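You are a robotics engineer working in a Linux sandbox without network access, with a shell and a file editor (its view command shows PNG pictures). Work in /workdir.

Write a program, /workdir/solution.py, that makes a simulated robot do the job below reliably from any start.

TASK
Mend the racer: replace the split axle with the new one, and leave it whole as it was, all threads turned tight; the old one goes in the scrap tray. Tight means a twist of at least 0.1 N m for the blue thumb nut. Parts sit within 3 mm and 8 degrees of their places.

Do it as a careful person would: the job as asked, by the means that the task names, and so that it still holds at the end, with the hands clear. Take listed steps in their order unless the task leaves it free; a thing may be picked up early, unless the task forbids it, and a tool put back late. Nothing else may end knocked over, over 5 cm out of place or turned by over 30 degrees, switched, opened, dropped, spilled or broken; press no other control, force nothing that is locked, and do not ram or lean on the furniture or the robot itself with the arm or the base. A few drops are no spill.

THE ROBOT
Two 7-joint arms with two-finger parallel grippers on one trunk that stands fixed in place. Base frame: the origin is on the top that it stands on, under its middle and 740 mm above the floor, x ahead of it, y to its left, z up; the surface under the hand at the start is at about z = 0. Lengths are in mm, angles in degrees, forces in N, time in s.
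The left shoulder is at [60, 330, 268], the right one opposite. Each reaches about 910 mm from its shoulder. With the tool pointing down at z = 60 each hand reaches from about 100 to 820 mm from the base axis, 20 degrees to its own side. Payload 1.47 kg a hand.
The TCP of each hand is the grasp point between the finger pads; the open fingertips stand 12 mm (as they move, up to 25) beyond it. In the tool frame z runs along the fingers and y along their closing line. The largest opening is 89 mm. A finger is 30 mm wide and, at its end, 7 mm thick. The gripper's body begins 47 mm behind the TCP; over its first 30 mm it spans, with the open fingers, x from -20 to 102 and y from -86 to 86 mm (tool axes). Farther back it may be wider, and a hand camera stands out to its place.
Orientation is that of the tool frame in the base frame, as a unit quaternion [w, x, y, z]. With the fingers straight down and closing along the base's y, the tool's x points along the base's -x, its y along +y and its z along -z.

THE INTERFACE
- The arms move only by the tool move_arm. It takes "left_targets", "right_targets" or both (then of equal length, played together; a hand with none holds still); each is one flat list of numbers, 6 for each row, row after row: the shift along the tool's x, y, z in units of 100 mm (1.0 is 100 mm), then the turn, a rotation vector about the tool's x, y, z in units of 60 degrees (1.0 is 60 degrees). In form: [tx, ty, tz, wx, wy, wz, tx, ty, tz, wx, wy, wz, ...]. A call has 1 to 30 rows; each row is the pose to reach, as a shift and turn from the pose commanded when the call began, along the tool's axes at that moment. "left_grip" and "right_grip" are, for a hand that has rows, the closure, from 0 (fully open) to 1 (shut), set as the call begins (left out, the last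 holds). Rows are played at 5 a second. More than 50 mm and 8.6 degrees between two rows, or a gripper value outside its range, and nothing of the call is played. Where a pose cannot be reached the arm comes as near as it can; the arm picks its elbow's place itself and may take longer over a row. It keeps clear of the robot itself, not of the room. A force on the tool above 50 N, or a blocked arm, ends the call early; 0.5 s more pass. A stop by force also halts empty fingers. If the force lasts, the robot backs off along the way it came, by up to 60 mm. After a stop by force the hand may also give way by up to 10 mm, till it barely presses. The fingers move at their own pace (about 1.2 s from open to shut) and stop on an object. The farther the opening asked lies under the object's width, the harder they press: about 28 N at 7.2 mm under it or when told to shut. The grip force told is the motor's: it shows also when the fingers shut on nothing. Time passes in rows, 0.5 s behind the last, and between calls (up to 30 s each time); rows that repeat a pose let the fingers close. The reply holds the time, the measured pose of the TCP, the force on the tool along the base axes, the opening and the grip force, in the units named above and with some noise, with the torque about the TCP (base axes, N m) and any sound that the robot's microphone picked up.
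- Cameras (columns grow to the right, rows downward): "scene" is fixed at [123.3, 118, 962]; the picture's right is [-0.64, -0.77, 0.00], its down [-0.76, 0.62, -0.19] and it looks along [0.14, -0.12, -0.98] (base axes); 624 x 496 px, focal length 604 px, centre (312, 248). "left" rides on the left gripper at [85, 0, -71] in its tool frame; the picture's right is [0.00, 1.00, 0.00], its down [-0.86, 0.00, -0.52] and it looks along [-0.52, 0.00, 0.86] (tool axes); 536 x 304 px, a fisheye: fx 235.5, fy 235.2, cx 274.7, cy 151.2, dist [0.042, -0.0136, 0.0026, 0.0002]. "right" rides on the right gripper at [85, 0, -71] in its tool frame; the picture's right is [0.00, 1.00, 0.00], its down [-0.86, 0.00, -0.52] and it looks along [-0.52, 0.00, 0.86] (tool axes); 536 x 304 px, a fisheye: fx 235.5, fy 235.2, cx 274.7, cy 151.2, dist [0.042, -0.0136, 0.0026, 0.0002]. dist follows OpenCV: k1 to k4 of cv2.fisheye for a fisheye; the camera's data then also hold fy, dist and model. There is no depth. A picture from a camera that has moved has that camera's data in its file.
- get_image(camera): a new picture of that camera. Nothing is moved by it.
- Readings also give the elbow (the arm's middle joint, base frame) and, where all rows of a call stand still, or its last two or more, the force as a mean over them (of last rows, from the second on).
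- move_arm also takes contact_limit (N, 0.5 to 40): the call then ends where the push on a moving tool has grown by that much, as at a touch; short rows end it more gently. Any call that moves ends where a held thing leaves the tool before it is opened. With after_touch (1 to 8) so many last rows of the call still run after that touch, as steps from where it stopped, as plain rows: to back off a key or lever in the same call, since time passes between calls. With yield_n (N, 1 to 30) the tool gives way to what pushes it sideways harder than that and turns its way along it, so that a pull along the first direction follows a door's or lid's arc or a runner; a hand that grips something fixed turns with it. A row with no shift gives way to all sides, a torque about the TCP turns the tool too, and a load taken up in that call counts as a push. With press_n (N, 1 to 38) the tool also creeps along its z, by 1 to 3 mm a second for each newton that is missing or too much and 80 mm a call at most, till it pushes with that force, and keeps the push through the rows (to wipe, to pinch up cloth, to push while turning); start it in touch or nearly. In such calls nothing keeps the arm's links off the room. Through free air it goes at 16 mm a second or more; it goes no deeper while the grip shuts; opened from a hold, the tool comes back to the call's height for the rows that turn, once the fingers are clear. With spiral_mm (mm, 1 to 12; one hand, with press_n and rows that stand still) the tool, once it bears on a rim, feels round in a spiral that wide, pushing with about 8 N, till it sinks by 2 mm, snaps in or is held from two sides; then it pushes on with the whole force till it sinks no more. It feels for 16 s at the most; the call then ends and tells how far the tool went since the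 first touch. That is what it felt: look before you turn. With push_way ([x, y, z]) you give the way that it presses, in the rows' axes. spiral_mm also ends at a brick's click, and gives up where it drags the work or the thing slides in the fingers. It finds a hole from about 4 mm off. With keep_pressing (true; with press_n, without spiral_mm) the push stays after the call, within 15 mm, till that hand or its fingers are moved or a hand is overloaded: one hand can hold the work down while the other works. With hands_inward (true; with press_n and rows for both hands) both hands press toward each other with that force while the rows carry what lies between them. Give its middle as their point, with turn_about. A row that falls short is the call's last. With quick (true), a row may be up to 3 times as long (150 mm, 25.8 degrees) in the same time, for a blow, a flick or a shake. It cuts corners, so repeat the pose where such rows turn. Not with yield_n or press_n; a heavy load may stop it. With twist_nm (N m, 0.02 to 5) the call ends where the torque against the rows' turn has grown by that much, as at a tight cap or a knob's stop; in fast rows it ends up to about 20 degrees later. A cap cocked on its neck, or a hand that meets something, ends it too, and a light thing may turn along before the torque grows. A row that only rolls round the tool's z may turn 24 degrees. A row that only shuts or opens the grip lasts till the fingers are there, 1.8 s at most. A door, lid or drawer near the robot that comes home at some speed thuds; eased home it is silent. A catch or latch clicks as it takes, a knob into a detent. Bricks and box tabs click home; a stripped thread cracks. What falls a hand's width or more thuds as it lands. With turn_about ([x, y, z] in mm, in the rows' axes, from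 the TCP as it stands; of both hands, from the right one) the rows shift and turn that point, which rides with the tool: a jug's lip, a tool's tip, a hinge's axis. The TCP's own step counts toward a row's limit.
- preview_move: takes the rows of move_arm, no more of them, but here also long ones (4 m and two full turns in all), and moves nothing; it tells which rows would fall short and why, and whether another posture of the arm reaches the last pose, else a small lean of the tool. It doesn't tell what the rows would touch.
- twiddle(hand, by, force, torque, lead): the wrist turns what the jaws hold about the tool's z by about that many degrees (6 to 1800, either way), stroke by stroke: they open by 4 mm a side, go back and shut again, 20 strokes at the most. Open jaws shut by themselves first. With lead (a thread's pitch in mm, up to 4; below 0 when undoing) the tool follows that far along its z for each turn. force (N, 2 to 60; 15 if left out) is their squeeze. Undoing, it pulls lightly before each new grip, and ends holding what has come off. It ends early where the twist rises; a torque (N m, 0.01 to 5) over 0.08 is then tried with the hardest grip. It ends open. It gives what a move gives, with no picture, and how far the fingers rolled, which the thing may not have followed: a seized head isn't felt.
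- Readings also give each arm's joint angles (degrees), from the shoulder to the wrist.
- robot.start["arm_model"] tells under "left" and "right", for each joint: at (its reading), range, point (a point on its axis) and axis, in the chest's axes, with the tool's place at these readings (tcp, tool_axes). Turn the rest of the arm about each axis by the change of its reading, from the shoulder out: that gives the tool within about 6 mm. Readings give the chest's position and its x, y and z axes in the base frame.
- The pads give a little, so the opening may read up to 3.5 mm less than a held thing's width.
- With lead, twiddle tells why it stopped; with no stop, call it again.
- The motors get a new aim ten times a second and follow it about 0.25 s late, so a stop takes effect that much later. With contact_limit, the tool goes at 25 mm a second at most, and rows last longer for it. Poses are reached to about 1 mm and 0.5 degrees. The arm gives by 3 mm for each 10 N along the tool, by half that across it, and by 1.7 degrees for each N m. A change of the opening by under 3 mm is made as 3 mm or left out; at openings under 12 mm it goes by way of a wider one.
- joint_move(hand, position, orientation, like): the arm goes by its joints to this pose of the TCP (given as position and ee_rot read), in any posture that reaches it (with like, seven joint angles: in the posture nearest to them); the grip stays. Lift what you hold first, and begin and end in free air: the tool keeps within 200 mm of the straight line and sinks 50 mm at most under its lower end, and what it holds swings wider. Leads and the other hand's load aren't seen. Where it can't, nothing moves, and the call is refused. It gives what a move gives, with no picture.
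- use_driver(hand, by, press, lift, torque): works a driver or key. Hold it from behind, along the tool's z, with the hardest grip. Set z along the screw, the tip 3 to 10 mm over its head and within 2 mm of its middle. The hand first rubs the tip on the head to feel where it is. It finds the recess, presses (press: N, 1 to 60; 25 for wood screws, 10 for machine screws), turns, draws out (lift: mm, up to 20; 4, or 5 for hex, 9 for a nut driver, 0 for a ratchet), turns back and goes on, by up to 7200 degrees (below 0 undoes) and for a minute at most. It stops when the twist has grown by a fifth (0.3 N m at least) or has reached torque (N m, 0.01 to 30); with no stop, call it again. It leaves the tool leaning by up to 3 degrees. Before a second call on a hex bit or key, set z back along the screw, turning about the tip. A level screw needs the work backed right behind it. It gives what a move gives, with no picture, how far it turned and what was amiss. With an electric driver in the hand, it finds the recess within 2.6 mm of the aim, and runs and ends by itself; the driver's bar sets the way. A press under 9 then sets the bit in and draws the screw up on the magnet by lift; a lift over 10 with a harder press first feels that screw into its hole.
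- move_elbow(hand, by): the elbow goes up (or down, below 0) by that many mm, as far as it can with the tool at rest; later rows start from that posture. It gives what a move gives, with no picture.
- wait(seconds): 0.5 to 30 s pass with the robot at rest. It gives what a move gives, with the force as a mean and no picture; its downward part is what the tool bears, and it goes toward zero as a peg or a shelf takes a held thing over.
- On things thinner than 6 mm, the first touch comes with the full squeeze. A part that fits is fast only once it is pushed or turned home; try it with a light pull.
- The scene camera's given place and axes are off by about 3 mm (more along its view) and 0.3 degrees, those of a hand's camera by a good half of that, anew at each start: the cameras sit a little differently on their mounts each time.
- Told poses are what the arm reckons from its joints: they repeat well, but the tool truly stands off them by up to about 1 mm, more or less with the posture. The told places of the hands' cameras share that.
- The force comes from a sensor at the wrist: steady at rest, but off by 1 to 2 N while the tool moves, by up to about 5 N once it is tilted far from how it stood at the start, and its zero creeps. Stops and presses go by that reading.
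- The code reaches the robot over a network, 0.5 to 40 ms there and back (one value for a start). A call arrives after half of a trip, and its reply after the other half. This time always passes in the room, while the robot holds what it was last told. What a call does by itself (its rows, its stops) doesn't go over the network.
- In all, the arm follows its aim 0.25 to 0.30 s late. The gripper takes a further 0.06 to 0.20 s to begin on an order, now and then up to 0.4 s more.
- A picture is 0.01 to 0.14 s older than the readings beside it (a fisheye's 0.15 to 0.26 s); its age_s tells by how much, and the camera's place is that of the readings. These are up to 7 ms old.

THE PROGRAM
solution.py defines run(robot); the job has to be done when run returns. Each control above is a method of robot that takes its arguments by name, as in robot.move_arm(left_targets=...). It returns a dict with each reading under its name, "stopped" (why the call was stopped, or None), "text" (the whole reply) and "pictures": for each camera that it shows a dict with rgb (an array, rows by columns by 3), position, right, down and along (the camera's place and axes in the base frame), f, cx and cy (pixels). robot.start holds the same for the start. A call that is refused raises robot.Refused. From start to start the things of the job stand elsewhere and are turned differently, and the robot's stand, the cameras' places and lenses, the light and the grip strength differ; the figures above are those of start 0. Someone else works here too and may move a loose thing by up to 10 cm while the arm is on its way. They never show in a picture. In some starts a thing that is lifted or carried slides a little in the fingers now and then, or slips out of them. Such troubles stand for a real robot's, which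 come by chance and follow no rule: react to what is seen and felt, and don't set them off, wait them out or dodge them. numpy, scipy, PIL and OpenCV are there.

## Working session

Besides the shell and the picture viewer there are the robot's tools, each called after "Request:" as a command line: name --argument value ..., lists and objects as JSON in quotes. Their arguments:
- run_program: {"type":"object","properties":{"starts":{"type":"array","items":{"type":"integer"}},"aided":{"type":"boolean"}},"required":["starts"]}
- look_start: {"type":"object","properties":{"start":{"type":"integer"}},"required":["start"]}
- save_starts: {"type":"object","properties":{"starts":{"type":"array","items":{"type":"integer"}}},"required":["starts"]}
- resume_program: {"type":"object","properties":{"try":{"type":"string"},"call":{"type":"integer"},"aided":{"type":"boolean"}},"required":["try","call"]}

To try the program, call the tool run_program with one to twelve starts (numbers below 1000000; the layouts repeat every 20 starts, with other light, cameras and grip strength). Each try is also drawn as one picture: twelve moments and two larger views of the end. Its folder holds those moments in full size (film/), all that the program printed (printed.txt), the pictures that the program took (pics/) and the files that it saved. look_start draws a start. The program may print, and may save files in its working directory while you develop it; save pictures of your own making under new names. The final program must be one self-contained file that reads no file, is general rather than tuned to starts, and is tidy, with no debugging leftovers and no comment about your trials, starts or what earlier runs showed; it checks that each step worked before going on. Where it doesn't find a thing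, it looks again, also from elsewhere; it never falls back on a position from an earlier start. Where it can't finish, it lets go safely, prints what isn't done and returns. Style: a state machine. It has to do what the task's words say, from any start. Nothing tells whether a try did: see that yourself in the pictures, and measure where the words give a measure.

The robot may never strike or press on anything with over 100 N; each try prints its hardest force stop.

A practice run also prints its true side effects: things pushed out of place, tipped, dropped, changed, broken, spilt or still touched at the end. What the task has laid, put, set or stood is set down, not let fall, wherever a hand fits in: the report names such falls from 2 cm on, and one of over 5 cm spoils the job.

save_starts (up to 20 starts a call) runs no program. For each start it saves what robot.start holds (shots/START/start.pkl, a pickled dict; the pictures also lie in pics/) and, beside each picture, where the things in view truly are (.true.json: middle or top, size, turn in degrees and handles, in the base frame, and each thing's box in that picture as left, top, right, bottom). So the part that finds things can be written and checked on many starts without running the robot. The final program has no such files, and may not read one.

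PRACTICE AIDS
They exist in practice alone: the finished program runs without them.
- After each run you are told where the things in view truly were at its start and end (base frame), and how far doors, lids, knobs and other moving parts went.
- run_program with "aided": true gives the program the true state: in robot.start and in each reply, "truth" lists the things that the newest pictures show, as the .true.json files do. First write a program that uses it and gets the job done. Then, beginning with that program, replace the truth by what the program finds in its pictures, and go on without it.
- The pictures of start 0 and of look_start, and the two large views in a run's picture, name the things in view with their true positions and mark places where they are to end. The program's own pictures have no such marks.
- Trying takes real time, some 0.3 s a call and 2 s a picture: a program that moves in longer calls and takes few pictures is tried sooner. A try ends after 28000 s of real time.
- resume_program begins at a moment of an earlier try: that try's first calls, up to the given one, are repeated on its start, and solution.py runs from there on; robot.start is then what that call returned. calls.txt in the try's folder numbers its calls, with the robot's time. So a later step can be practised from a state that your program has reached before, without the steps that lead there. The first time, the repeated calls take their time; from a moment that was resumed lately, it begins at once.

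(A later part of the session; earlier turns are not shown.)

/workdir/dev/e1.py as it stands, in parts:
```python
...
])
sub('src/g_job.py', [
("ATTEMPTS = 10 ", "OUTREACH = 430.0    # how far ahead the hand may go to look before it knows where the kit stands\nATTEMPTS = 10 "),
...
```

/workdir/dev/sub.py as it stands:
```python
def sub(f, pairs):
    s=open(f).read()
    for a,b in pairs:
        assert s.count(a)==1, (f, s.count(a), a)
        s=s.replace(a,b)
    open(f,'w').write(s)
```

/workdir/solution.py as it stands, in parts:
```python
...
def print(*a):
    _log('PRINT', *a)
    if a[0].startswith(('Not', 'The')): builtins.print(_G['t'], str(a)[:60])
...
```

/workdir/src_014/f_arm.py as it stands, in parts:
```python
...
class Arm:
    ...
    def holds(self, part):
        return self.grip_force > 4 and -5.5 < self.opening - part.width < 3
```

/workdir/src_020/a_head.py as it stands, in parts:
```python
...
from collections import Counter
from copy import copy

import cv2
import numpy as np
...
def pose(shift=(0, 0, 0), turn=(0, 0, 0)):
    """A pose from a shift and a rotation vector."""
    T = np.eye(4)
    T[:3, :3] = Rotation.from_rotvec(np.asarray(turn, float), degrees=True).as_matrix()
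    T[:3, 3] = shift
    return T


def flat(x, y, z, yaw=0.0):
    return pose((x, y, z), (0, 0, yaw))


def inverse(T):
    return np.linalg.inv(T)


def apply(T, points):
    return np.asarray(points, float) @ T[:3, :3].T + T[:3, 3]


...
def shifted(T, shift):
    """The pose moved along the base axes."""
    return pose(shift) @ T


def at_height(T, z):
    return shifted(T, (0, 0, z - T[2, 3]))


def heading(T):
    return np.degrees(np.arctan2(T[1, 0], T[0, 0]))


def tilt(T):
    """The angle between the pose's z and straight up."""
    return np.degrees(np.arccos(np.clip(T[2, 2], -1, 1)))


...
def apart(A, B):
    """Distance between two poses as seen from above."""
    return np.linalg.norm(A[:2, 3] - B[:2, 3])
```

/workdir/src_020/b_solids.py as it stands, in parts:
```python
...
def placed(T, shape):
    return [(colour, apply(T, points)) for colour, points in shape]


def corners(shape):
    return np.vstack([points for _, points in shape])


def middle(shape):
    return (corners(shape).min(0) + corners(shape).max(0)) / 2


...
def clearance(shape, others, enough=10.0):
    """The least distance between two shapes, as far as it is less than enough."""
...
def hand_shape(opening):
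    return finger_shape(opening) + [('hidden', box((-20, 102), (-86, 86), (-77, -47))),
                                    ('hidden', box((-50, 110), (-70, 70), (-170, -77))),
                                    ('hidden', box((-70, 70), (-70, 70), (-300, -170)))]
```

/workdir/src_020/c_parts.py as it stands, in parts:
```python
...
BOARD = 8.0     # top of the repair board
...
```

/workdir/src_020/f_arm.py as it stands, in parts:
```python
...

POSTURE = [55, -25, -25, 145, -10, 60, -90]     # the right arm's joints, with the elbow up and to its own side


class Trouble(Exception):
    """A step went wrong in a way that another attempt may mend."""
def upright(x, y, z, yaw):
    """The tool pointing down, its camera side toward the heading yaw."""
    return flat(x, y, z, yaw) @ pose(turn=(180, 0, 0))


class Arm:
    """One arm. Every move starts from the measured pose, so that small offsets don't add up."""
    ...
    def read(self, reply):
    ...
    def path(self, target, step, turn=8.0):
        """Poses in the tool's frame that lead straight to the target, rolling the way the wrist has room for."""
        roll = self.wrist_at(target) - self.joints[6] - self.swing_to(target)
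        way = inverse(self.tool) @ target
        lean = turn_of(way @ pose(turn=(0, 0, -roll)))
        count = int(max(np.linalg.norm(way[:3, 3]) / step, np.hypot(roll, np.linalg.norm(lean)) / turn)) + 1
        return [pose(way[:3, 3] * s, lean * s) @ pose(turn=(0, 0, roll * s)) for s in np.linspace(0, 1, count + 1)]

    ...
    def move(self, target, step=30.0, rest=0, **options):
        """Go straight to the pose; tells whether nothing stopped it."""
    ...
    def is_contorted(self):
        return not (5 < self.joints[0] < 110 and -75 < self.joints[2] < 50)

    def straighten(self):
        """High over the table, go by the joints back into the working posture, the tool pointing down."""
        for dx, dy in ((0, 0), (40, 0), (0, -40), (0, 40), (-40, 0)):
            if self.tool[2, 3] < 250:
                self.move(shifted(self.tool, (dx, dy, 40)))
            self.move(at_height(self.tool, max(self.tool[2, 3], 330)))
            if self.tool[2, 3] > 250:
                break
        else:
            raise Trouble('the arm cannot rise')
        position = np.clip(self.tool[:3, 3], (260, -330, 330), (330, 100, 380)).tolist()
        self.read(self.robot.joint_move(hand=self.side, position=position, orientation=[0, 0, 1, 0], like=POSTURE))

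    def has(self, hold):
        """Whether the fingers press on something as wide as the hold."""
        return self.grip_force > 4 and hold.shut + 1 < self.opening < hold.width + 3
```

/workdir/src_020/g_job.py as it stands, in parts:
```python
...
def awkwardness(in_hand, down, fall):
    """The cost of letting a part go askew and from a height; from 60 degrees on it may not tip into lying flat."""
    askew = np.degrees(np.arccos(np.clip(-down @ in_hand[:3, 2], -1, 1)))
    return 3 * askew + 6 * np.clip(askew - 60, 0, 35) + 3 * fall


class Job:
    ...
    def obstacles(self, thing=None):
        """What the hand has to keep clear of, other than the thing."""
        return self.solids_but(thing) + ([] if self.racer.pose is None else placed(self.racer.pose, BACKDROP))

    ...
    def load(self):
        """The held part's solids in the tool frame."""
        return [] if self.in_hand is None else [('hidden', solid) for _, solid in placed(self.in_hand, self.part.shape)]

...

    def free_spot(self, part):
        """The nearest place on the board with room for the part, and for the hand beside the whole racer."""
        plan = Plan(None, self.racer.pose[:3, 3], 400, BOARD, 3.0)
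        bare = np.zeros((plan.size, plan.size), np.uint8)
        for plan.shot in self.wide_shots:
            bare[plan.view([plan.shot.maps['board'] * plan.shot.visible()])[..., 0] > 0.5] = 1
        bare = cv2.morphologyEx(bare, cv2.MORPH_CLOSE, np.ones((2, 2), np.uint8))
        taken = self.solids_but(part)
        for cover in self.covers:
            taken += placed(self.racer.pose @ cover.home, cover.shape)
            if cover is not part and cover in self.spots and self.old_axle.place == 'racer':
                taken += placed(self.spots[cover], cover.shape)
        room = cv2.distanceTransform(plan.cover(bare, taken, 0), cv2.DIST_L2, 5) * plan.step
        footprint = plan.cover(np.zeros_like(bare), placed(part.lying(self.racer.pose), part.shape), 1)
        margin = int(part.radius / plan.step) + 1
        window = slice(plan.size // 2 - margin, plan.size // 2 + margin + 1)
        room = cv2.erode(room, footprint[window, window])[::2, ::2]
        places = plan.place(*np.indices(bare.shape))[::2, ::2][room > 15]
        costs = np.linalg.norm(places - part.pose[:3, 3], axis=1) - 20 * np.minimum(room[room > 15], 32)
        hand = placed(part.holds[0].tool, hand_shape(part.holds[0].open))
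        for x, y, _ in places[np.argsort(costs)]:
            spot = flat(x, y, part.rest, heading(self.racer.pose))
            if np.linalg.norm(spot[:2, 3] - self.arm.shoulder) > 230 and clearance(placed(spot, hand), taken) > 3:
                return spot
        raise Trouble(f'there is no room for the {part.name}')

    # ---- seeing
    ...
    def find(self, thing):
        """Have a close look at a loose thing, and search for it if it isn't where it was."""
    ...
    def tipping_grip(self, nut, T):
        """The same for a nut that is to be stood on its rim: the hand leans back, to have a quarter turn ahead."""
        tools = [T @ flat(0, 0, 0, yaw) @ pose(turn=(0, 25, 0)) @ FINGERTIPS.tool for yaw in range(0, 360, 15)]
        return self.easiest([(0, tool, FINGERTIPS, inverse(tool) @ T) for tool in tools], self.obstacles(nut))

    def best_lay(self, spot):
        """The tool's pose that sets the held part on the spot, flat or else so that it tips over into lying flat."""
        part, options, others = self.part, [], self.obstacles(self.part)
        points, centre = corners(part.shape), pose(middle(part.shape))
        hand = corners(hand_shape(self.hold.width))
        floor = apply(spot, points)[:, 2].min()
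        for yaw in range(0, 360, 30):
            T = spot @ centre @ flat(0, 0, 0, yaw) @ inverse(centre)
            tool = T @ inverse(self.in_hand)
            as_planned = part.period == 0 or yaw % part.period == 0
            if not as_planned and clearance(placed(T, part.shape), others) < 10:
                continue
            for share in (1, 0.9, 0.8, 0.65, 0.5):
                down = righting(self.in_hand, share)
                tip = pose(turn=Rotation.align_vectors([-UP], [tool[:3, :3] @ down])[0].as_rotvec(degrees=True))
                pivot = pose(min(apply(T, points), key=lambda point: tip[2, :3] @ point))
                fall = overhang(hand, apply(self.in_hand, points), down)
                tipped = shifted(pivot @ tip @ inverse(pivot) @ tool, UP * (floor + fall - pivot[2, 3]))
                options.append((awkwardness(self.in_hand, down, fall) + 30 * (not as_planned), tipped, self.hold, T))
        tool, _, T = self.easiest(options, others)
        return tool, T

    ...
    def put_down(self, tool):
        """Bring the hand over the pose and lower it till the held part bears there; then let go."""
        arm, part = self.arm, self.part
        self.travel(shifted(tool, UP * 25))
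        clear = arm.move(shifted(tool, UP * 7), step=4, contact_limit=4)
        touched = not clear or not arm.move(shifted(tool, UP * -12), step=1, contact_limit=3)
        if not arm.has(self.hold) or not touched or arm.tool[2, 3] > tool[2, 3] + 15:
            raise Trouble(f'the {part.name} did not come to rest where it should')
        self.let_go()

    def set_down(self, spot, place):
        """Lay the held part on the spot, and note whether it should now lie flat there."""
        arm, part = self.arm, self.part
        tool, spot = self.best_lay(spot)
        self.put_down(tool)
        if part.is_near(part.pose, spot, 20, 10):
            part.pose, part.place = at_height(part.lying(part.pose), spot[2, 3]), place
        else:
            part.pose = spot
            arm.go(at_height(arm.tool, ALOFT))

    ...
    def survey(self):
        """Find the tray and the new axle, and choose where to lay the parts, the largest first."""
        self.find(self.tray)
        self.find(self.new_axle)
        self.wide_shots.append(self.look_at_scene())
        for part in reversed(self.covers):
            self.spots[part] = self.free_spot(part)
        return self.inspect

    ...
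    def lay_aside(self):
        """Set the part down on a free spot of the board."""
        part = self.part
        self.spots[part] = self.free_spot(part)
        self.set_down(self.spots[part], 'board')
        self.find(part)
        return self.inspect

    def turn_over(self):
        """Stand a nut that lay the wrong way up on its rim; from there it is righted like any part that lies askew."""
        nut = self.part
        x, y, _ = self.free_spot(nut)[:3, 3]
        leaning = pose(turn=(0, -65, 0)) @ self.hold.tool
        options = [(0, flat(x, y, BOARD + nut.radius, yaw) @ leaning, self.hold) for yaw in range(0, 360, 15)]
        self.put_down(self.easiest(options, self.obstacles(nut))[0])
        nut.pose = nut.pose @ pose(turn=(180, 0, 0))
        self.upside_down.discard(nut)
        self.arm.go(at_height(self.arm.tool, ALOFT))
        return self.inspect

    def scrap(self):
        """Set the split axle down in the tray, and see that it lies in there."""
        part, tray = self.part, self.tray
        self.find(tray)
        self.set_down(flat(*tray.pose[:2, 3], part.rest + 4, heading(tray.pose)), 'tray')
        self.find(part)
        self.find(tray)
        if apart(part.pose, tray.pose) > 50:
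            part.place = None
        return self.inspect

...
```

```bash
cd /workdir && python - <<'P'
import sys; sys.path.insert(0,'dev')
from sub import sub
sub('src/g_job.py', [
('''    def free_spot(self, part):
        """The nearest place on the board with room for the part, and for the hand beside the whole racer."""
''', '''    def free_spots(self, part, count):
        """The nearest places on the board with room for the part, and for the hand beside the whole racer."""
'''),
('''        hand = placed(part.holds[0].tool, hand_shape(part.holds[0].open))
        for x, y, _ in places[np.argsort(costs)]:
            spot = flat(x, y, part.rest, heading(self.racer.pose))
            if np.linalg.norm(spot[:2, 3] - self.arm.shoulder) > 230 and clearance(placed(spot, hand), taken) > 3:
                return spot
        raise Trouble(f'there is no room for the {part.name}')
''', '''        hand, spots = placed(part.holds[0].tool, hand_shape(part.holds[0].open)), []
        for x, y, _ in places[np.argsort(costs)]:
            spot = flat(x, y, part.rest, heading(self.racer.pose))
            if len(spots) == count or np.linalg.norm(spot[:2, 3] - self.arm.shoulder) < 230:
                continue
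            if all(apart(spot, other) > 50 for other in spots) and clearance(placed(spot, hand), taken) > 3:
                spots.append(spot)
        if not spots:
            raise Trouble(f'there is no room for the {part.name}')
        return spots
'''),
('''    def best_lay(self, spot):
        """The tool's pose that sets the held part on the spot, flat or else so that it tips over into lying flat."""
        part, options, others = self.part, [], self.obstacles(self.part)
        points, centre = corners(part.shape), pose(middle(part.shape))
        hand = corners(hand_shape(self.hold.width))
        floor = apply(spot, points)[:, 2].min()
        for yaw in range(0, 360, 30):
''', '''    def best_lay(self, spots):
        """The tool's pose that sets the held part on a spot, flat or else so that it tips over into lying flat."""
        part, options, others = self.part, [], self.obstacles(self.part)
        points, centre = corners(part.shape), pose(middle(part.shape))
        hand = corners(hand_shape(self.hold.width))
        floor = apply(spots[0], points)[:, 2].min()
        for (rank, spot), yaw in product(enumerate(spots), range(0, 360, 30)):
'''),
('''                options.append((awkwardness(self.in_hand, down, fall) + 30 * (not as_planned), tipped, self.hold, T))
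''', '''                cost = awkwardness(self.in_hand, down, fall) + 30 * (not as_planned) + 20 * np.sqrt(rank)
                options.append((cost, tipped, self.hold, T))
'''),
('''        if not arm.has(self.hold) or not touched or arm.tool[2, 3] > tool[2, 3] + 15:
''', '''        too_early = arm.tool[2, 3] > tool[2, 3] + 15 and self.troubles < 2
        if not arm.has(self.hold) or not touched or too_early:
'''),
('''    def set_down(self, spot, place):
        """Lay the held part on the spot, and note whether it should now lie flat there."""
        arm, part = self.arm, self.part
        tool, spot = self.best_lay(spot)
        self.put_down(tool)
''', '''    def set_down(self, spots, place):
        """Lay the held part on one of the spots, and note whether it should now lie flat there."""
        arm, part = self.arm, self.part
        tool, spot = self.best_lay(spots)
        self.spots[part] = spot
        self.put_down(tool)
'''),
("self.spots[part] = self.free_spot(part)\n        return self.inspect", "self.spots[part] = self.free_spots(part, 1)[0]\n        return self.inspect"),
('''        """Set the part down on a free spot of the board."""
        part = self.part
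        self.spots[part] = self.free_spot(part)
        self.set_down(self.spots[part], 'board')
        self.find(part)
''', '''        """Set the part down on a free spot of the board; after trouble, on another one."""
        self.set_down(self.free_spots(self.part, 6)[-6 + self.troubles:], 'board')
        self.find(self.part)
'''),
('''        x, y, _ = self.free_spot(nut)[:3, 3]
        leaning = pose(turn=(0, -65, 0)) @ self.hold.tool
        options = [(0, flat(x, y, BOARD + nut.radius, yaw) @ leaning, self.hold) for yaw in range(0, 360, 15)]
''', '''        leaning = pose(turn=(0, -50, 0)) @ self.hold.tool
        options = [(0, flat(*spot[:2, 3], BOARD + nut.radius + 1.5, yaw) @ leaning, self.hold)
                   for spot in self.free_spots(nut, 6) for yaw in range(0, 360, 15)]
'''),
("self.set_down(flat(*tray.pose[:2, 3], part.rest + 4, heading(tray.pose)), 'tray')", "self.set_down([flat(*tray.pose[:2, 3], part.rest + 4, heading(tray.pose))], 'tray')"),
("the hand leans back, to have a quarter turn ahead.", "the hand leans back, to have more of a turn ahead."),
])
sub('src/a_head.py', [("from copy import copy\n", "from copy import copy\nfrom itertools import product\n")])
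P
grep -n "troubles" src/g_job.py
```

```text
68:        self.troubles = 0               # since the last move was chosen
77:                self.troubles += 1
78:                state = None if state == self.give_up else self.recover if self.troubles < 5 else self.give_up
418:        too_early = arm.tool[2, 3] > tool[2, 3] + 15 and self.troubles < 2
508:        self.troubles, self.followed = 0, []
573:        self.set_down(self.free_spots(self.part, 6)[-6 + self.troubles:], 'board')
```

```bash
cd /workdir && python - <<'P'
import sys; sys.path.insert(0,'dev')
from sub import sub
sub('src/g_job.py', [
('''        self.set_down(self.free_spots(self.part, 6)[-6 + self.troubles:], 'board')
''', '''        spots = self.free_spots(self.part, 6)
        self.set_down(spots[self.troubles:] or spots, 'board')
''')])
P
sed -n '884,890p' runs/020_start62/calls.txt | cut -c1-150
cat src/a_head.py src/f_arm.py > solution.py; cat >> solution.py <<'P'
def run(robot):
    robot.start['arm_model'] = robot.start.get('arm_model') or {'right': {'point': [[60, -330, 268]]}}
    arm = Arm(robot, 'right')
    print(arm.joints, arm.tool.round(2).tolist())
    def tr(position, like=POSTURE):
        try:
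            kw = dict(like=like) if like else {}
            arm.read(robot.joint_move(hand='right', position=list(position), orientation=[0, 0, 1, 0], **kw)); print('ok', position, np.round(arm.joints)); return True
        except robot.Refused as e:
            print('refused', position, e); return False
    p = arm.tool[:3, 3].tolist()
    if tr(p): return
    ok = arm.move(upright(*p, heading(arm.tool @ pose(turn=(180, 0, 0)))))
    print('upright', ok, np.round(arm.joints), tilt(arm.tool))
    if tr(p): return
    for q in ([330, -330, 380], [400, -200, 450], [450, -330, 500]):
        if tr(q): return
P
```

```text
884 1305.7 s wait
885 1306.7 s move_arm
886 1309.0 s move_arm
887 1310.5 s wait
888 1311.3 s move_arm
889 1312.8 s wait
890 1313.6 s move_arm
```

Request:
resume_program --try "020_start62" --call 886 --aided true

```text
start 62: the program ran to its end; ended at 1312 s after 6 calls; force stops 0; side effects: rc nut is still touched; picture: runs/021_start62/film.png
truly, at the start (base frame, mm): narrow axle middle [230.0, -122.0, 29.0], turned -90.0 degrees; new axle middle [299.0, -420.0, 26.0], turned 49.0 degrees; green racer body middle [230.0, -166.0, 54.0], turned -90.0 degrees; white racer wing middle [230.0, -246.0, 62.0], turned -90.0 degrees; blue thumb nut middle [230.0, -146.0, 63.0], turned -90.0 degrees; blue thumb nut middle [230.0, -224.0, 68.0], turned -90.0 degrees; split axle middle [230.0, -242.0, 29.0], turned -90.0 degrees; scrap tray top [295.0, 55.0, 12.0], turned -90.0 degrees; scrap tray middle [295.0, 55.0, 23.0], turned -90.0 degrees; racer chassis middle [230.0, -180.0, 44.0], turned -90.0 degrees; racer repair kit board middle [275.0, -180.0, 14.0], turned -90.0 degrees; racer leaflet middle [555.0, -197.0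, 133.0], turned -87.0 degrees
truly, at the end (base frame, mm): narrow axle middle [231.0, -121.0, 29.0], turned -91.0 degrees; new axle middle [228.0, -241.0, 29.0], turned 89.0 degrees; green racer body middle [230.0, -165.0, 54.0], turned -92.0 degrees; white racer wing middle [212.0, -330.0, 15.0], turned 89.0 degrees; blue thumb nut middle [197.0, -28.0, 15.0], turned -148.0 degrees; blue thumb nut middle [324.0, -180.0, 303.0], turned 169.0 degrees; split axle middle [297.0, 55.0, 30.0], turned -90.0 degrees; scrap tray top [295.0, 56.0, 12.0], turned -90.0 degrees; racer chassis middle [230.0, -179.0, 44.0], turned -91.0 degrees; racer repair kit board middle [275.0, -180.0, 14.0], turned -90.0 degrees; racer leaflet middle [555.0, -197.0, 133.0], turned -87.0 degrees; red t-shirt middle [383.0, 301.0, 32.0], its own corners (two of the hem, then the upper outer ends) [[304.0, 297.0, 1.0], [376.0, 306.0, 1.0], [432.0, 203.0, 1.0], [328.0, 378.0, 1.0]], the middle of its top edge [466.0, 280.0, 5.0], 20% lying open; blue plug middle [137.0, 512.0, 6.0], turned -90.0 degrees; scrap tray middle [295.0, 56.0, 23.0], turned -90.0 degrees; blue plug middle [137.0, 558.0, 6.0], turned -90.0 degrees; green plug middle [140.0, 622.0, 6.0], turned -90.0 degrees
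[28.8, -41.6, -41.8, 155.3, -126.5, -44.0, 73.6] [[0.21, 0.86, 0.46, 323.3], [0.35, -0.51, 0.79, -179.7], [0.91, -0.0, -0.41, 329.6], [0.0, 0.0, 0.0, 1.0]]
refused [323.3, -179.7, 329.6] it found no way there; nothing moved
upright True [ -17.   -7.   42.  106. -175.  -79.  145.] 179.8378780661943
refused [323.3, -179.7, 329.6] it found no way there; nothing moved
refused [330, -330, 380] it found no way there; nothing moved
refused [400, -200, 450] it found no way there; nothing moved
refused [450, -330, 500] it found no way there; nothing moved
```

```bash
cd /workdir && cat > dev/fk.py <<'P'
import pickle, numpy as np
exec(open('/workdir/src/a_head.py').read())
S = pickle.load(open('/workdir/shots/3/start.pkl', 'rb')); M = S['arm_model']['right']
def fk(j):
    T = pose(M['tcp']); T[:3, :3] = np.array(M['tool_axes']).T
    for k in reversed(range(7)):
        p = np.array(M['point'][k]); T = pose(p) @ pose(turn=np.array(M['axis'][k]) * (j[k] - M['at'][k])) @ pose(-p) @ T
    return shifted(T, S['chest position'])
if __name__ == '__main__':
    print(M['range'], S['chest position'])
    for j in ([55, -25, -25, 145, -10, 60, -90], [28.8, -41.6, -41.8, 155.3, -126.5, -44.0, 73.6], [55, -25, -25, 145, -10, 0, -90], [55, -45, -25, 135, -10, 0, -90], [55, -55, -25, 150, -10, 0, -90], [55, -60, -15, 145, 0, 0, -90], [55, -40, -10, 125, 0, 0, -90]):
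        T = fk(j); print(j, T[:3, 3].round(), 'z', T[:3, 2].round(2), 'x', T[:3, 0].round(2))
P
python dev/fk.py
```

```text
[[-175.0, 175.0], [-116.0, 118.0], [-175.0, 175.0], [-3.0, 181.0], [-175.0, 175.0], [-95.0, 178.0], [-175.0, 175.0]] [-0.2, 0.2, 268.1]
[55, -25, -25, 145, -10, 60, -90] [ 352. -167.  191.] z [-0.04  0.01 -1.  ] x [-0.61  0.79  0.03]
[28.8, -41.6, -41.8, 155.3, -126.5, -44.0, 73.6] [ 323. -180.  329.] z [ 0.46  0.79 -0.41] x [0.21 0.35 0.91]
[55, -25, -25, 145, -10, 0, -90] [499. -62. 375.] z [ 0.67  0.53 -0.52] x [-0.61  0.79  0.03]
[55, -45, -25, 135, -10, 0, -90] [ 470. -147.  630.] z [ 0.79  0.61 -0.05] x [-0.6   0.79  0.13]
[55, -55, -25, 150, -10, 0, -90] [ 427. -138.  547.] z [ 0.73  0.67 -0.13] x [-0.65  0.74  0.18]
[55, -60, -15, 145, 0, 0, -90] [ 363. -130.  649.] z [0.69 0.72 0.07] x [-0.72  0.66  0.22]
[55, -40, -10, 125, 0, 0, -90] [388. -49. 724.] z [0.68 0.73 0.08] x [-0.73  0.67  0.11]
```

```bash
cd /workdir && python - <<'P'
import sys; sys.path.insert(0,'dev')
from sub import sub
sub('src/f_arm.py', [
('''        return not (5 < self.joints[0] < 110 and -75 < self.joints[2] < 50)
''', '''        return not (5 < self.joints[0] < 110 and -75 < self.joints[2] < 50 and self.joints[5] > 0)

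    def move_joints(self, target, like):
        x, y, z, w = Rotation.from_matrix(target[:3, :3]).as_quat().tolist()
        position = target[:3, 3].tolist()
        self.read(self.robot.joint_move(hand=self.side, position=position, orientation=[w, x, y, z], like=like))
'''),
('''        position = np.clip(self.tool[:3, 3], (260, -330, 330), (330, 100, 380)).tolist()
        self.read(self.robot.joint_move(hand=self.side, position=position, orientation=[0, 0, 1, 0], like=POSTURE))
''', '''        target = upright(*np.clip(self.tool[:3, 3], (260, -330, 330), (330, 100, 380)), 180)
        try:
            self.move_joints(target, POSTURE)
        except self.robot.Refused:
            self.move_joints(OUTSTRETCHED, POSTURE[:4] + [self.joints[4] / 2, 0, self.joints[6] / 2])
            self.move_joints(target, POSTURE)
'''),
('''to its own side
''', '''to its own side
OUTSTRETCHED = flat(420, -140, 530, 42) @ pose(turn=(0, 98, 0)) @ flat(0, 0, 0, 180)    # the wrist straight, high up
'''),
])
P
cat src/a_head.py src/f_arm.py > solution.py; cat >> solution.py <<'P'
def run(robot):
    robot.start['arm_model'] = robot.start.get('arm_model') or {'right': {'point': [[60, -330, 268]]}}
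    arm = Arm(robot, 'right')
    mj = Arm.move_joints
    def f(self, T, like):
        try: mj(self, T, like)
        except robot.Refused as e: print('refused', e); raise
        print('ok', np.round(self.joints))
    Arm.move_joints = f
    arm.straighten()
P
```

```text
(no output)
```

Request:
resume_program --try "020_start62" --call 886

```text
start 62: the program crashed; ended at 1311 s after 4 calls; force stops 0; side effects: rc nut is still touched; picture: runs/022_start62/film.png
truly, at the start (base frame, mm): narrow axle middle [230.0, -122.0, 29.0], turned -90.0 degrees; new axle middle [299.0, -420.0, 26.0], turned 49.0 degrees; green racer body middle [230.0, -166.0, 54.0], turned -90.0 degrees; white racer wing middle [230.0, -246.0, 62.0], turned -90.0 degrees; blue thumb nut middle [230.0, -146.0, 63.0], turned -90.0 degrees; blue thumb nut middle [230.0, -224.0, 68.0], turned -90.0 degrees; split axle middle [230.0, -242.0, 29.0], turned -90.0 degrees; scrap tray top [295.0, 55.0, 12.0], turned -90.0 degrees; scrap tray middle [295.0, 55.0, 23.0], turned -90.0 degrees; racer chassis middle [230.0, -180.0, 44.0], turned -90.0 degrees; racer repair kit board middle [275.0, -180.0, 14.0], turned -90.0 degrees; racer leaflet middle [555.0, -197.0, 133.0], turned -87.0 degrees
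truly, at the end (base frame, mm): narrow axle middle [231.0, -121.0, 29.0], turned -91.0 degrees; new axle middle [228.0, -241.0, 29.0], turned 89.0 degrees; green racer body middle [230.0, -165.0, 54.0], turned -92.0 degrees; white racer wing middle [212.0, -330.0, 15.0], turned 89.0 degrees; blue thumb nut middle [197.0, -28.0, 15.0], turned -148.0 degrees; blue thumb nut middle [439.0, -123.0, 526.0], turned 126.0 degrees; split axle middle [297.0, 55.0, 30.0], turned -90.0 degrees; scrap tray top [295.0, 56.0, 12.0], turned -90.0 degrees; red t-shirt middle [383.0, 301.0, 32.0], its own corners (two of the hem, then the upper outer ends) [[304.0, 297.0, 1.0], [376.0, 306.0, 1.0], [432.0, 203.0, 1.0], [328.0, 378.0, 1.0]], the middle of its top edge [466.0, 280.0, 5.0], 20% lying open; blue plug middle [137.0, 512.0, 6.0], turned -90.0 degrees; blue plug middle [137.0, 558.0, 6.0], turned -90.0 degrees; green plug middle [140.0, 622.0, 6.0], turned -90.0 degrees; green plug middle [140.0, 668.0, 6.0], turned -90.0 degrees
refused it found no way there; nothing moved
ok [ 14. -35. -14. 134. -99. -38.  85.]
refused it found no way there; nothing moved
Traceback (most recent call last):
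  File "solution.py", line 211, in straighten
    self.move_joints(target, POSTURE)
    ~~~~~~~~~~~~~~~~^^^^^^^^^^^^^^^^^
  File "solution.py", line 226, in f
    try: mj(self, T, like)
         ~~^^^^^^^^^^^^^^^
  File "solution.py", line 197, in move_joints
    self.read(self.robot.joint_move(hand=self.side, position=position, orientation=[w, x, y, z], like=like))
              ~~~~~~~~~~~~~~~~~~~~~^^^^^^^^^^^^^^^^^^^^^^^^^^^^^^^^^^^^^^^^^^^^^^^^^^^^^^^^^^^^^^^^^^^^^^^^
Refused: it found no way there; nothing moved

During handling of the above exception, another exception occurred:

Traceback (most recent call last):
  File "solution.py", line 230, in run
    arm.straighten()
    ~~~~~~~~~~~~~~^^
  File "solution.py", line 214, in straighten
    self.move_joints(target, POSTURE)
    ~~~~~~~~~~~~~~~~^^^^^^^^^^^^^^^^^
  File "solution.py", line 226, in f
    try: mj(self, T, like)
         ~~^^^^^^^^^^^^^^^
  File "solution.py", line 197, in move_joints
    self.read(self.robot.joint_move(hand=self.side, position=position, orientation=[w, x, y, z], like=like))
              ~~~~~~~~~~~~~~~~~~~~~^^^^^^^^^^^^^^^^^^^^^^^^^^^^^^^^^^^^^^^^^^^^^^^^^^^^^^^^^^^^^^^^^^^^^^^^
Refused: it found no way there; nothing moved
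```

```bash
cd /workdir && python - <<'P'
import sys; sys.path.insert(0,'dev')
from sub import sub
sub('src/f_arm.py', [
('''    def move_joints(self, target, like):
''', '''    def pose_at(self, joints):
        """About the tool's pose with the joints at these angles."""
        model = self.robot.start['arm_model'][self.side]
        T = pose(model['tcp'], Rotation.from_matrix(np.transpose(model['tool_axes'])).as_rotvec(degrees=True))
        for point, axis, at, angle in reversed(list(zip(model['point'], model['axis'], model['at'], joints))):
            T = pose(point, np.multiply(axis, angle - at)) @ inverse(pose(point)) @ T
        return shifted(T, self.robot.start['chest position'])

    def move_joints(self, target, like):
'''),
('''        except self.robot.Refused:
            self.move_joints(OUTSTRETCHED, POSTURE[:4] + [self.joints[4] / 2, 0, self.joints[6] / 2])
            self.move_joints(target, POSTURE)
''', '''        except self.robot.Refused:      # the hand would swing too wide in one go
            for joints in np.linspace(self.joints, POSTURE, 5)[1:-1]:
                midway = self.pose_at(joints)
                self.move_joints(at_height(midway, max(midway[2, 3], 380)), joints.tolist())
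            self.move_joints(target, POSTURE)
'''),
('''OUTSTRETCHED = flat(420, -140, 530, 42) @ pose(turn=(0, 98, 0)) @ flat(0, 0, 0, 180)    # the wrist straight, high up
''', ''),
])
P
python - <<'P'
import pickle
S = pickle.load(open('/workdir/shots/3/start.pkl', 'rb')); print(S['arm_model']['right'], S['chest position'], S['chest axes'])
P
cat src/a_head.py src/f_arm.py > solution.py; cat >> solution.py <<'P'
def run(robot):
    print('arm_model' in robot.start)
    arm = Arm(robot, 'right')
    mj = Arm.move_joints
    def f(self, T, like):
        try: mj(self, T, like)
        except robot.Refused as e: print('refused', e); raise
        print('ok', np.round(self.joints), self.tool[:3, 3])
    Arm.move_joints = f
    arm.straighten()
P
```

```text
{'at': [69.11, -53.44, -38.53, 130.62, -30.24, 95.14, -139.31], 'range': [[-175.0, 175.0], [-116.0, 118.0], [-175.0, 175.0], [-3.0, 181.0], [-175.0, 175.0], [-95.0, 178.0], [-175.0, 175.0]], 'point': [[60.0, -330.0, 0.0], [60.0, -330.0, 0.0], [-23.9, -549.9, 174.6], [15.4, -538.7, 207.5], [294.6, -349.3, 304.8], [294.6, -349.3, 304.8], [352.2, -299.8, 207.8]], 'axis': [[0.0, 0.0, 1.0], [-0.9343, 0.3565, 0.0], [-0.2864, -0.7505, 0.5956], [-0.5987, 0.6255, 0.5003], [0.7543, 0.6505, 0.0892], [-0.653, 0.7574, -0.0014], [0.0006, -0.0014, -1.0]], 'slides': [False, False, False, False, False, False, False], 'tcp': [352.3, -300.0, 58.0], 'tool_axes': [[-1.0, -0.0013, -0.0006], [-0.0013, 1.0, -0.0014], [0.0006, -0.0014, -1.0]]} [-0.2, 0.2, 268.1] [[1.0, 0.0004, 0.0], [-0.0004, 1.0, 0.0], [0.0, 0.0, 1.0]]
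```

Request:
resume_program --try "020_start62" --call 886 --aided true

```text
start 62: the program crashed; ended at 1311 s after 4 calls; force stops 0; side effects: rc nut is still touched; picture: runs/023_start62/film.png
truly, at the start (base frame, mm): narrow axle middle [230.0, -122.0, 29.0], turned -90.0 degrees; new axle middle [299.0, -420.0, 26.0], turned 49.0 degrees; green racer body middle [230.0, -166.0, 54.0], turned -90.0 degrees; white racer wing middle [230.0, -246.0, 62.0], turned -90.0 degrees; blue thumb nut middle [230.0, -146.0, 63.0], turned -90.0 degrees; blue thumb nut middle [230.0, -224.0, 68.0], turned -90.0 degrees; split axle middle [230.0, -242.0, 29.0], turned -90.0 degrees; scrap tray top [295.0, 55.0, 12.0], turned -90.0 degrees; scrap tray middle [295.0, 55.0, 23.0], turned -90.0 degrees; racer chassis middle [230.0, -180.0, 44.0], turned -90.0 degrees; racer repair kit board middle [275.0, -180.0, 14.0], turned -90.0 degrees; racer leaflet middle [555.0, -197.0, 133.0], turned -87.0 degrees
truly, at the end (base frame, mm): narrow axle middle [231.0, -121.0, 29.0], turned -91.0 degrees; new axle middle [228.0, -241.0, 29.0], turned 89.0 degrees; green racer body middle [230.0, -165.0, 54.0], turned -92.0 degrees; white racer wing middle [212.0, -330.0, 15.0], turned 89.0 degrees; blue thumb nut middle [197.0, -28.0, 15.0], turned -148.0 degrees; blue thumb nut middle [466.0, -167.0, 370.0], turned 139.0 degrees; split axle middle [297.0, 55.0, 30.0], turned -90.0 degrees; scrap tray top [295.0, 56.0, 12.0], turned -90.0 degrees; racer leaflet middle [555.0, -197.0, 133.0], turned -87.0 degrees; red t-shirt middle [383.0, 301.0, 32.0], its own corners (two of the hem, then the upper outer ends) [[304.0, 297.0, 1.0], [376.0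, 306.0, 1.0], [432.0, 203.0, 1.0], [328.0, 378.0, 1.0]], the middle of its top edge [466.0, 280.0, 5.0], 20% lying open; blue plug middle [137.0, 512.0, 6.0], turned -90.0 degrees; blue plug middle [137.0, 558.0, 6.0], turned -90.0 degrees; racer repair kit board middle [275.0, -180.0, 14.0], turned -90.0 degrees; green plug middle [140.0, 622.0, 6.0], turned -90.0 degrees; racer chassis middle [230.0, -179.0, 44.0], turned -91.0 degrees; green plug middle [140.0, 668.0, 6.0], turned -90.0 degrees
True
refused it found no way there; nothing moved
ok [  23.  -34.  -27.  147. -104.  -26.   45.] [ 446.7 -181.   379.9]
refused it found no way there; nothing moved
Traceback (most recent call last):
  File "solution.py", line 218, in straighten
    self.move_joints(target, POSTURE)
    ~~~~~~~~~~~~~~~~^^^^^^^^^^^^^^^^^
  File "solution.py", line 235, in f
    try: mj(self, T, like)
         ~~^^^^^^^^^^^^^^^
  File "solution.py", line 204, in move_joints
    self.read(self.robot.joint_move(hand=self.side, position=position, orientation=[w, x, y, z], like=like))
              ~~~~~~~~~~~~~~~~~~~~~^^^^^^^^^^^^^^^^^^^^^^^^^^^^^^^^^^^^^^^^^^^^^^^^^^^^^^^^^^^^^^^^^^^^^^^^
Refused: it found no way there; nothing moved

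During handling of the above exception, another exception occurred:

Traceback (most recent call last):
  File "solution.py", line 239, in run
    arm.straighten()
    ~~~~~~~~~~~~~~^^
  File "solution.py", line 222, in straighten
    self.move_joints(at_height(midway, max(midway[2, 3], 380)), joints.tolist())
    ~~~~~~~~~~~~~~~~^^^^^^^^^^^^^^^^^^^^^^^^^^^^^^^^^^^^^^^^^^^^^^^^^^^^^^^^^^^^
  File "solution.py", line 235, in f
    try: mj(self, T, like)
         ~~^^^^^^^^^^^^^^^
  File "solution.py", line 204, in move_joints
    self.read(self.robot.joint_move(hand=self.side, position=position, orientation=[w, x, y, z], like=like))
              ~~~~~~~~~~~~~~~~~~~~~^^^^^^^^^^^^^^^^^^^^^^^^^^^^^^^^^^^^^^^^^^^^^^^^^^^^^^^^^^^^^^^^^^^^^^^^
Refused: it found no way there; nothing moved
```

View /workdir/runs/023_start62/film.png

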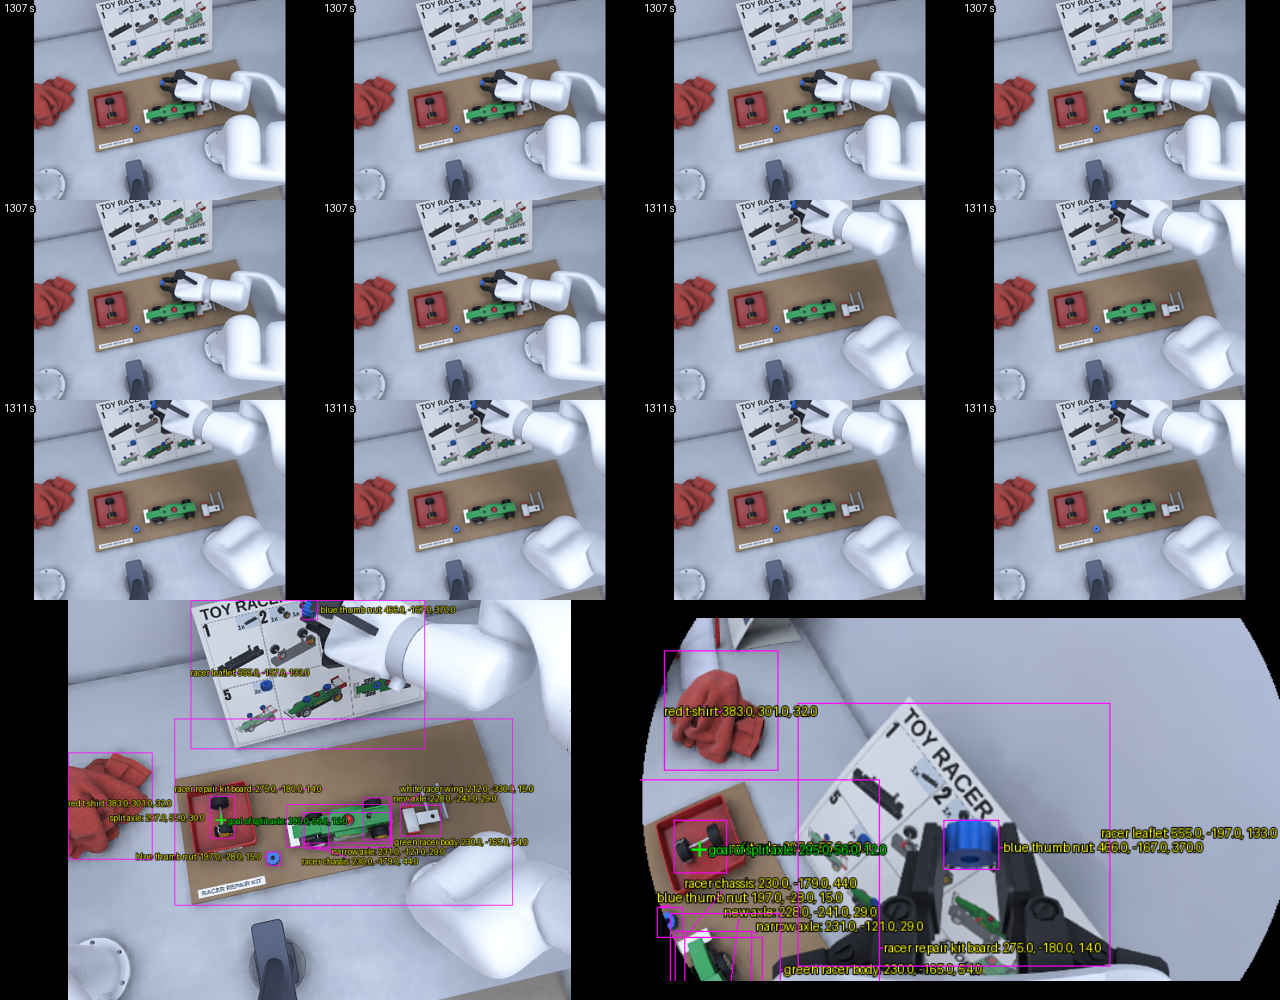

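```bash
cd /workdir && python - <<'P'
import sys; sys.path.insert(0,'dev')
from fk import *
for j in ([90,-45,-25,150,-70,0,0],[80,-55,-15,160,-70,0,0],[70,-60,0,160,-70,0,0],[60,-50,0,150,-70,0,0],[70,-40,0,145,-70,0,0], [55,-55,-25,135,-20,95,-90]):
    T = fk(j); print(j, T[:3, 3].round(), 'z', T[:3, 2].round(2))
P
cat src/a_head.py src/f_arm.py > solution.py; cat >> solution.py <<'P'
def run(robot):
    arm = Arm(robot, 'right')
    def mj(T, like):
        try: arm.move_joints(T, like)
        except robot.Refused as e: print('refused', like, e); return False
        print('ok', np.round(arm.joints), arm.tool[:3, 3]); return True
    j = [70, -45, 0, 150, arm.joints[4] / 2, 0, arm.joints[6] / 2]
    mj(arm.pose_at(j), j)
    j = [70, -45, 0, 150, 0, 30, -45]
    if not mj(upright(323, -180, 330, 180), POSTURE):
        mj(arm.pose_at(j), j)
        mj(upright(323, -180, 330, 180), POSTURE)
P
```

```text
[90, -45, -25, 150, -70, 0, 0] [180.  89. 452.] z [ 0.21  0.93 -0.29]
[80, -55, -15, 160, -70, 0, 0] [149.  50. 432.] z [ 0.25  0.93 -0.27]
[70, -60, 0, 160, -70, 0, 0] [120.  43. 460.] z [ 0.34  0.93 -0.17]
[60, -50, 0, 150, -70, 0, 0] [202.  59. 496.] z [ 0.49  0.85 -0.17]
[70, -40, 0, 145, -70, 0, 0] [146. 115. 474.] z [ 0.33  0.91 -0.26]
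[55, -55, -25, 135, -20, 95, -90] [ 301. -284.  344.] z [ 0.02  0.03 -1.  ]
```

Request:
resume_program --try "020_start62" --call 886 --aided true

```text
start 62: the program ran to its end; ended at 1309 s after 4 calls; force stops 0; side effects: rc nut is still touched; picture: runs/024_start62/film.png
truly, at the start (base frame, mm): narrow axle middle [230.0, -122.0, 29.0], turned -90.0 degrees; new axle middle [299.0, -420.0, 26.0], turned 49.0 degrees; green racer body middle [230.0, -166.0, 54.0], turned -90.0 degrees; white racer wing middle [230.0, -246.0, 62.0], turned -90.0 degrees; blue thumb nut middle [230.0, -146.0, 63.0], turned -90.0 degrees; blue thumb nut middle [230.0, -224.0, 68.0], turned -90.0 degrees; split axle middle [230.0, -242.0, 29.0], turned -90.0 degrees; scrap tray top [295.0, 55.0, 12.0], turned -90.0 degrees; scrap tray middle [295.0, 55.0, 23.0], turned -90.0 degrees; racer chassis middle [230.0, -180.0, 44.0], turned -90.0 degrees; racer repair kit board middle [275.0, -180.0, 14.0], turned -90.0 degrees; racer leaflet middle [555.0, -197.0, 133.0], turned -87.0 degrees
truly, at the end (base frame, mm): narrow axle middle [231.0, -121.0, 29.0], turned -91.0 degrees; new axle middle [228.0, -241.0, 29.0], turned 89.0 degrees; green racer body middle [230.0, -165.0, 54.0], turned -92.0 degrees; white racer wing middle [212.0, -330.0, 15.0], turned 89.0 degrees; blue thumb nut middle [197.0, -28.0, 15.0], turned -148.0 degrees; blue thumb nut middle [335.0, -159.0, 319.0], turned 149.0 degrees; split axle middle [297.0, 55.0, 30.0], turned -90.0 degrees; scrap tray top [295.0, 56.0, 12.0], turned -90.0 degrees; racer chassis middle [230.0, -179.0, 44.0], turned -91.0 degrees; racer repair kit board middle [275.0, -180.0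, 14.0], turned -90.0 degrees; racer leaflet middle [555.0, -197.0, 133.0], turned -87.0 degrees; red t-shirt middle [383.0, 301.0, 32.0], its own corners (two of the hem, then the upper outer ends) [[304.0, 297.0, 1.0], [376.0, 306.0, 1.0], [432.0, 203.0, 1.0], [328.0, 378.0, 1.0]], the middle of its top edge [466.0, 280.0, 5.0], 20% lying open; blue plug middle [137.0, 512.0, 6.0], turned -90.0 degrees; scrap tray middle [295.0, 56.0, 23.0], turned -90.0 degrees; blue plug middle [137.0, 558.0, 6.0], turned -90.0 degrees; green plug middle [140.0, 622.0, 6.0], turned -90.0 degrees
refused [70, -45, 0, 150, -63.25, 0, 36.8] it found no way there; nothing moved
refused [55, -25, -25, 145, -10, 60, -90] it found no way there; nothing moved
refused [70, -45, 0, 150, 0, 30, -45] it found no way there; nothing moved
refused [55, -25, -25, 145, -10, 60, -90] it found no way there; nothing moved
```

```bash
cd /workdir && cat src/a_head.py src/f_arm.py > solution.py; cat >> solution.py <<'P'
def run(robot):
    arm = Arm(robot, 'right')
    def mj(like, T=None):
        T = arm.pose_at(like) if T is None else T
        try: arm.move_joints(T, like)
        except robot.Refused as e: print('refused', like, T[:3, 3].round()); return False
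        print('ok', like, np.round(arm.joints), arm.tool[:3, 3]); return True
    mj([45, -45, -25, 155, -126, -44, 74])
    mj([55, -50, -25, 155, -126, -25, 74])
    mj([55, -50, -25, 155, -60, -25, 10])
    mj([55, -50, -25, 155, -10, -25, -40])
    mj([55, -50, -25, 155, -10, 0, -40])
    mj([55, -50, -25, 155, -10, 30, -40])
    mj(POSTURE, upright(323, -180, 330, 180))
P
```

```text
(no output)
```

Request:
resume_program --try "020_start62" --call 886 --aided true

```text
start 62: the program ran to its end; ended at 1320 s after 7 calls; force stops 0; side effects: rc nut is still touched; picture: runs/025_start62/film.png
truly, at the start (base frame, mm): narrow axle middle [230.0, -122.0, 29.0], turned -90.0 degrees; new axle middle [299.0, -420.0, 26.0], turned 49.0 degrees; green racer body middle [230.0, -166.0, 54.0], turned -90.0 degrees; white racer wing middle [230.0, -246.0, 62.0], turned -90.0 degrees; blue thumb nut middle [230.0, -146.0, 63.0], turned -90.0 degrees; blue thumb nut middle [230.0, -224.0, 68.0], turned -90.0 degrees; split axle middle [230.0, -242.0, 29.0], turned -90.0 degrees; scrap tray top [295.0, 55.0, 12.0], turned -90.0 degrees; scrap tray middle [295.0, 55.0, 23.0], turned -90.0 degrees; racer chassis middle [230.0, -180.0, 44.0], turned -90.0 degrees; racer repair kit board middle [275.0, -180.0, 14.0], turned -90.0 degrees; racer leaflet middle [555.0, -197.0, 133.0], turned -87.0 degrees
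truly, at the end (base frame, mm): narrow axle middle [231.0, -121.0, 29.0], turned -91.0 degrees; new axle middle [228.0, -241.0, 29.0], turned 89.0 degrees; green racer body middle [230.0, -165.0, 54.0], turned -92.0 degrees; white racer wing middle [212.0, -330.0, 15.0], turned 89.0 degrees; blue thumb nut middle [197.0, -28.0, 15.0], turned -148.0 degrees; blue thumb nut middle [323.0, -181.0, 303.0], turned -70.0 degrees; split axle middle [297.0, 55.0, 30.0], turned -90.0 degrees; scrap tray top [295.0, 56.0, 12.0], turned -90.0 degrees; racer chassis middle [230.0, -179.0, 44.0], turned -91.0 degrees; racer repair kit board middle [275.0, -180.0, 14.0], turned -90.0 degrees; racer leaflet middle [555.0, -197.0, 133.0], turned -87.0 degrees; red t-shirt middle [383.0, 301.0, 32.0], its own corners (two of the hem, then the upper outer ends) [[304.0, 297.0, 1.0], [376.0, 306.0, 1.0], [432.0, 203.0, 1.0], [328.0, 378.0, 1.0]], the middle of its top edge [466.0, 280.0, 5.0], 20% lying open; blue plug middle [137.0, 512.0, 6.0], turned -90.0 degrees; scrap tray middle [295.0, 56.0, 23.0], turned -90.0 degrees; blue plug middle [137.0, 558.0, 6.0], turned -90.0 degrees; green plug middle [140.0, 622.0, 6.0], turned -90.0 degrees
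ok [45, -45, -25, 155, -126, -44, 74] [  44.  -45.  -24.  155. -126.  -44.   74.] [208.  -66.2 342.4]
ok [55, -50, -25, 155, -126, -25, 74] [  52.  -49.  -24.  156. -122.  -27.   70.] [240.3 -40.  361.7]
ok [55, -50, -25, 155, -60, -25, 10] [ 55. -50. -25. 155. -60. -25.  10.] [316.  -42.5 535.1]
ok [55, -50, -25, 155, -10, -25, -40] [ 54. -50. -25. 155. -12. -25. -37.] [ 422.  -135.8  571.6]
ok [55, -50, -25, 155, -10, 0, -40] [ 56. -50. -26. 155. -14.   0. -37.] [ 428.7 -106.3  463.6]
ok [55, -50, -25, 155, -10, 30, -40] [ 55. -50. -25. 155. -10.  30. -39.] [ 389.1 -113.1  336.4]
ok [55, -25, -25, 145, -10, 60, -90] [  91.  -50.  -38.  129.  -28.   94. -118.] [ 323.2 -180.8  329.6]
```

```bash
cd /workdir && python - <<'P'
import sys; sys.path.insert(0,'dev')
from sub import sub
sub('src/f_arm.py', [
('''        except self.robot.Refused:      # the hand would swing too wide in one go
            for joints in np.linspace(self.joints, POSTURE, 5)[1:-1]:
                midway = self.pose_at(joints)
                self.move_joints(at_height(midway, max(midway[2, 3], 380)), joints.tolist())
''', '''        except self.robot.Refused:      # the hand would swing too wide, so unwind the wrist bit by bit
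            for wrist in np.linspace(self.joints[4:], FOLDED[4:], 5).tolist():
                midway = self.pose_at(FOLDED[:4] + wrist)
                self.move_joints(at_height(midway, max(midway[2, 3], 330)), FOLDED[:4] + wrist)
'''),
('''to its own side
''', '''to its own side
FOLDED = [55, -50, -25, 155, -10, 30, -40]      # the same with the hand drawn in, where it has room to swing
'''),
])
P
python dev/lg.py 020_start77 1728 1748 nut j | cut -c1-220
cat src/a_head.py src/f_arm.py > solution.py; cat >> solution.py <<'P'
def run(robot):
    arm = Arm(robot, 'right')
    mj = Arm.move_joints
    def f(self, T, like):
        try: mj(self, T, like)
        except robot.Refused as e: print('refused', e); raise
        print('ok', np.round(self.joints), self.tool[:3, 3])
    Arm.move_joints = f
    if robot.start['time_s'] < 1400: arm.move(upright(*arm.tool[:3, 3], heading(arm.tool @ pose(turn=(180, 0, 0)))))
    arm.straighten()
P
```

```text
#1147 1728.9 5 [-2.5,0,-5.4,0,0,0]  -> [332.6,-96.4,44.2] F[-0.46,-0.29,-0.48] Mz -0.03 o25.2 J[24,17,14,129,0,60,10]
STATE turn_over rear nut racer 1728.9 # 1147
preview 4 every row is in reach
preview 4 every row is in reach
EASY [299,-102,32] lean 65 z[0.91,0,-0.42] w25.3 room 0 wrist 50
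#1150 1732.7 15 [-89.6,0.3,-190.9,0,0,0]  -> [332.3,-96.8,255.5] F[-0.4,-0.1,-0.2] Mz -0.02 o25.2 J[22,-2,15,113,4,94,9]
#1151 1736.4 12 [-28.2,-11.1,13.8,-10.6,88.2,29]  -> [299.4,-101.9,255.1] F[-0.6,0.3,0.5] Mz -0.06 o25.2 J[49,-50,26,169,-60,48,110]
#1152 1740.1 14 [-180,0.4,83.6,-0.2,-0.1,-0.1]  -> [300,-98.6,62.4] F[2.8,-0.5,3.7] Mz 0.03 o25.2 J[24,5,51,164,-99,64,166] ['stopped in row 14 : the force on the tool passed its limit at 50 N (the readings are from afte
PRINT turn_over: the arm was stopped on its way
STATE recover rear nut racer 1740.1 # 1152
#1153 1741.6 wait 0  {'seconds': 1} -> [299.2,-98.4,61.8] F[-0.31,0.37,0.63] Mz -0.06 o25.2 J[24,5,51,165,-100,64,166]
#1154 1742.6 2 [35.6,-0.1,-18.1,0,0,0]  -> [299.8,-97.9,102] F[-0.6,0.6,0.7] Mz -0.12 o25.2 J[26,-13,50,167,-90,50,156]
#1155 1744.8 8 [203.3,-0.4,-103.2,0,0,0]  -> [300.3,-98.7,329.8] F[-0.4,0.8,0.5] Mz -0.12 o25.2 J[50,-55,20,162,-52,52,92]
PRINT recover: it found no way there; nothing moved
STATE recover rear nut racer 1744.8 # 1155
#1156 1746.3 wait 0  {'seconds': 1} -> [299.4,-98.3,329.9] F[-0.33,0.34,0.51] Mz -0.09 o25.2 J[50,-55,20,162,-52,52,92]
#1157 1747.1 1 [0.1,0,0,0,0,0]  -> [299.4,-98.3,329.9] F[-0.3,0.4,0.6] Mz -0.08 o25.2 J[50,-55,20,162,-52,52,92]
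PRINT recover: it found no way there; nothing moved
STATE recover rear nut racer 1747.1 # 1157
```

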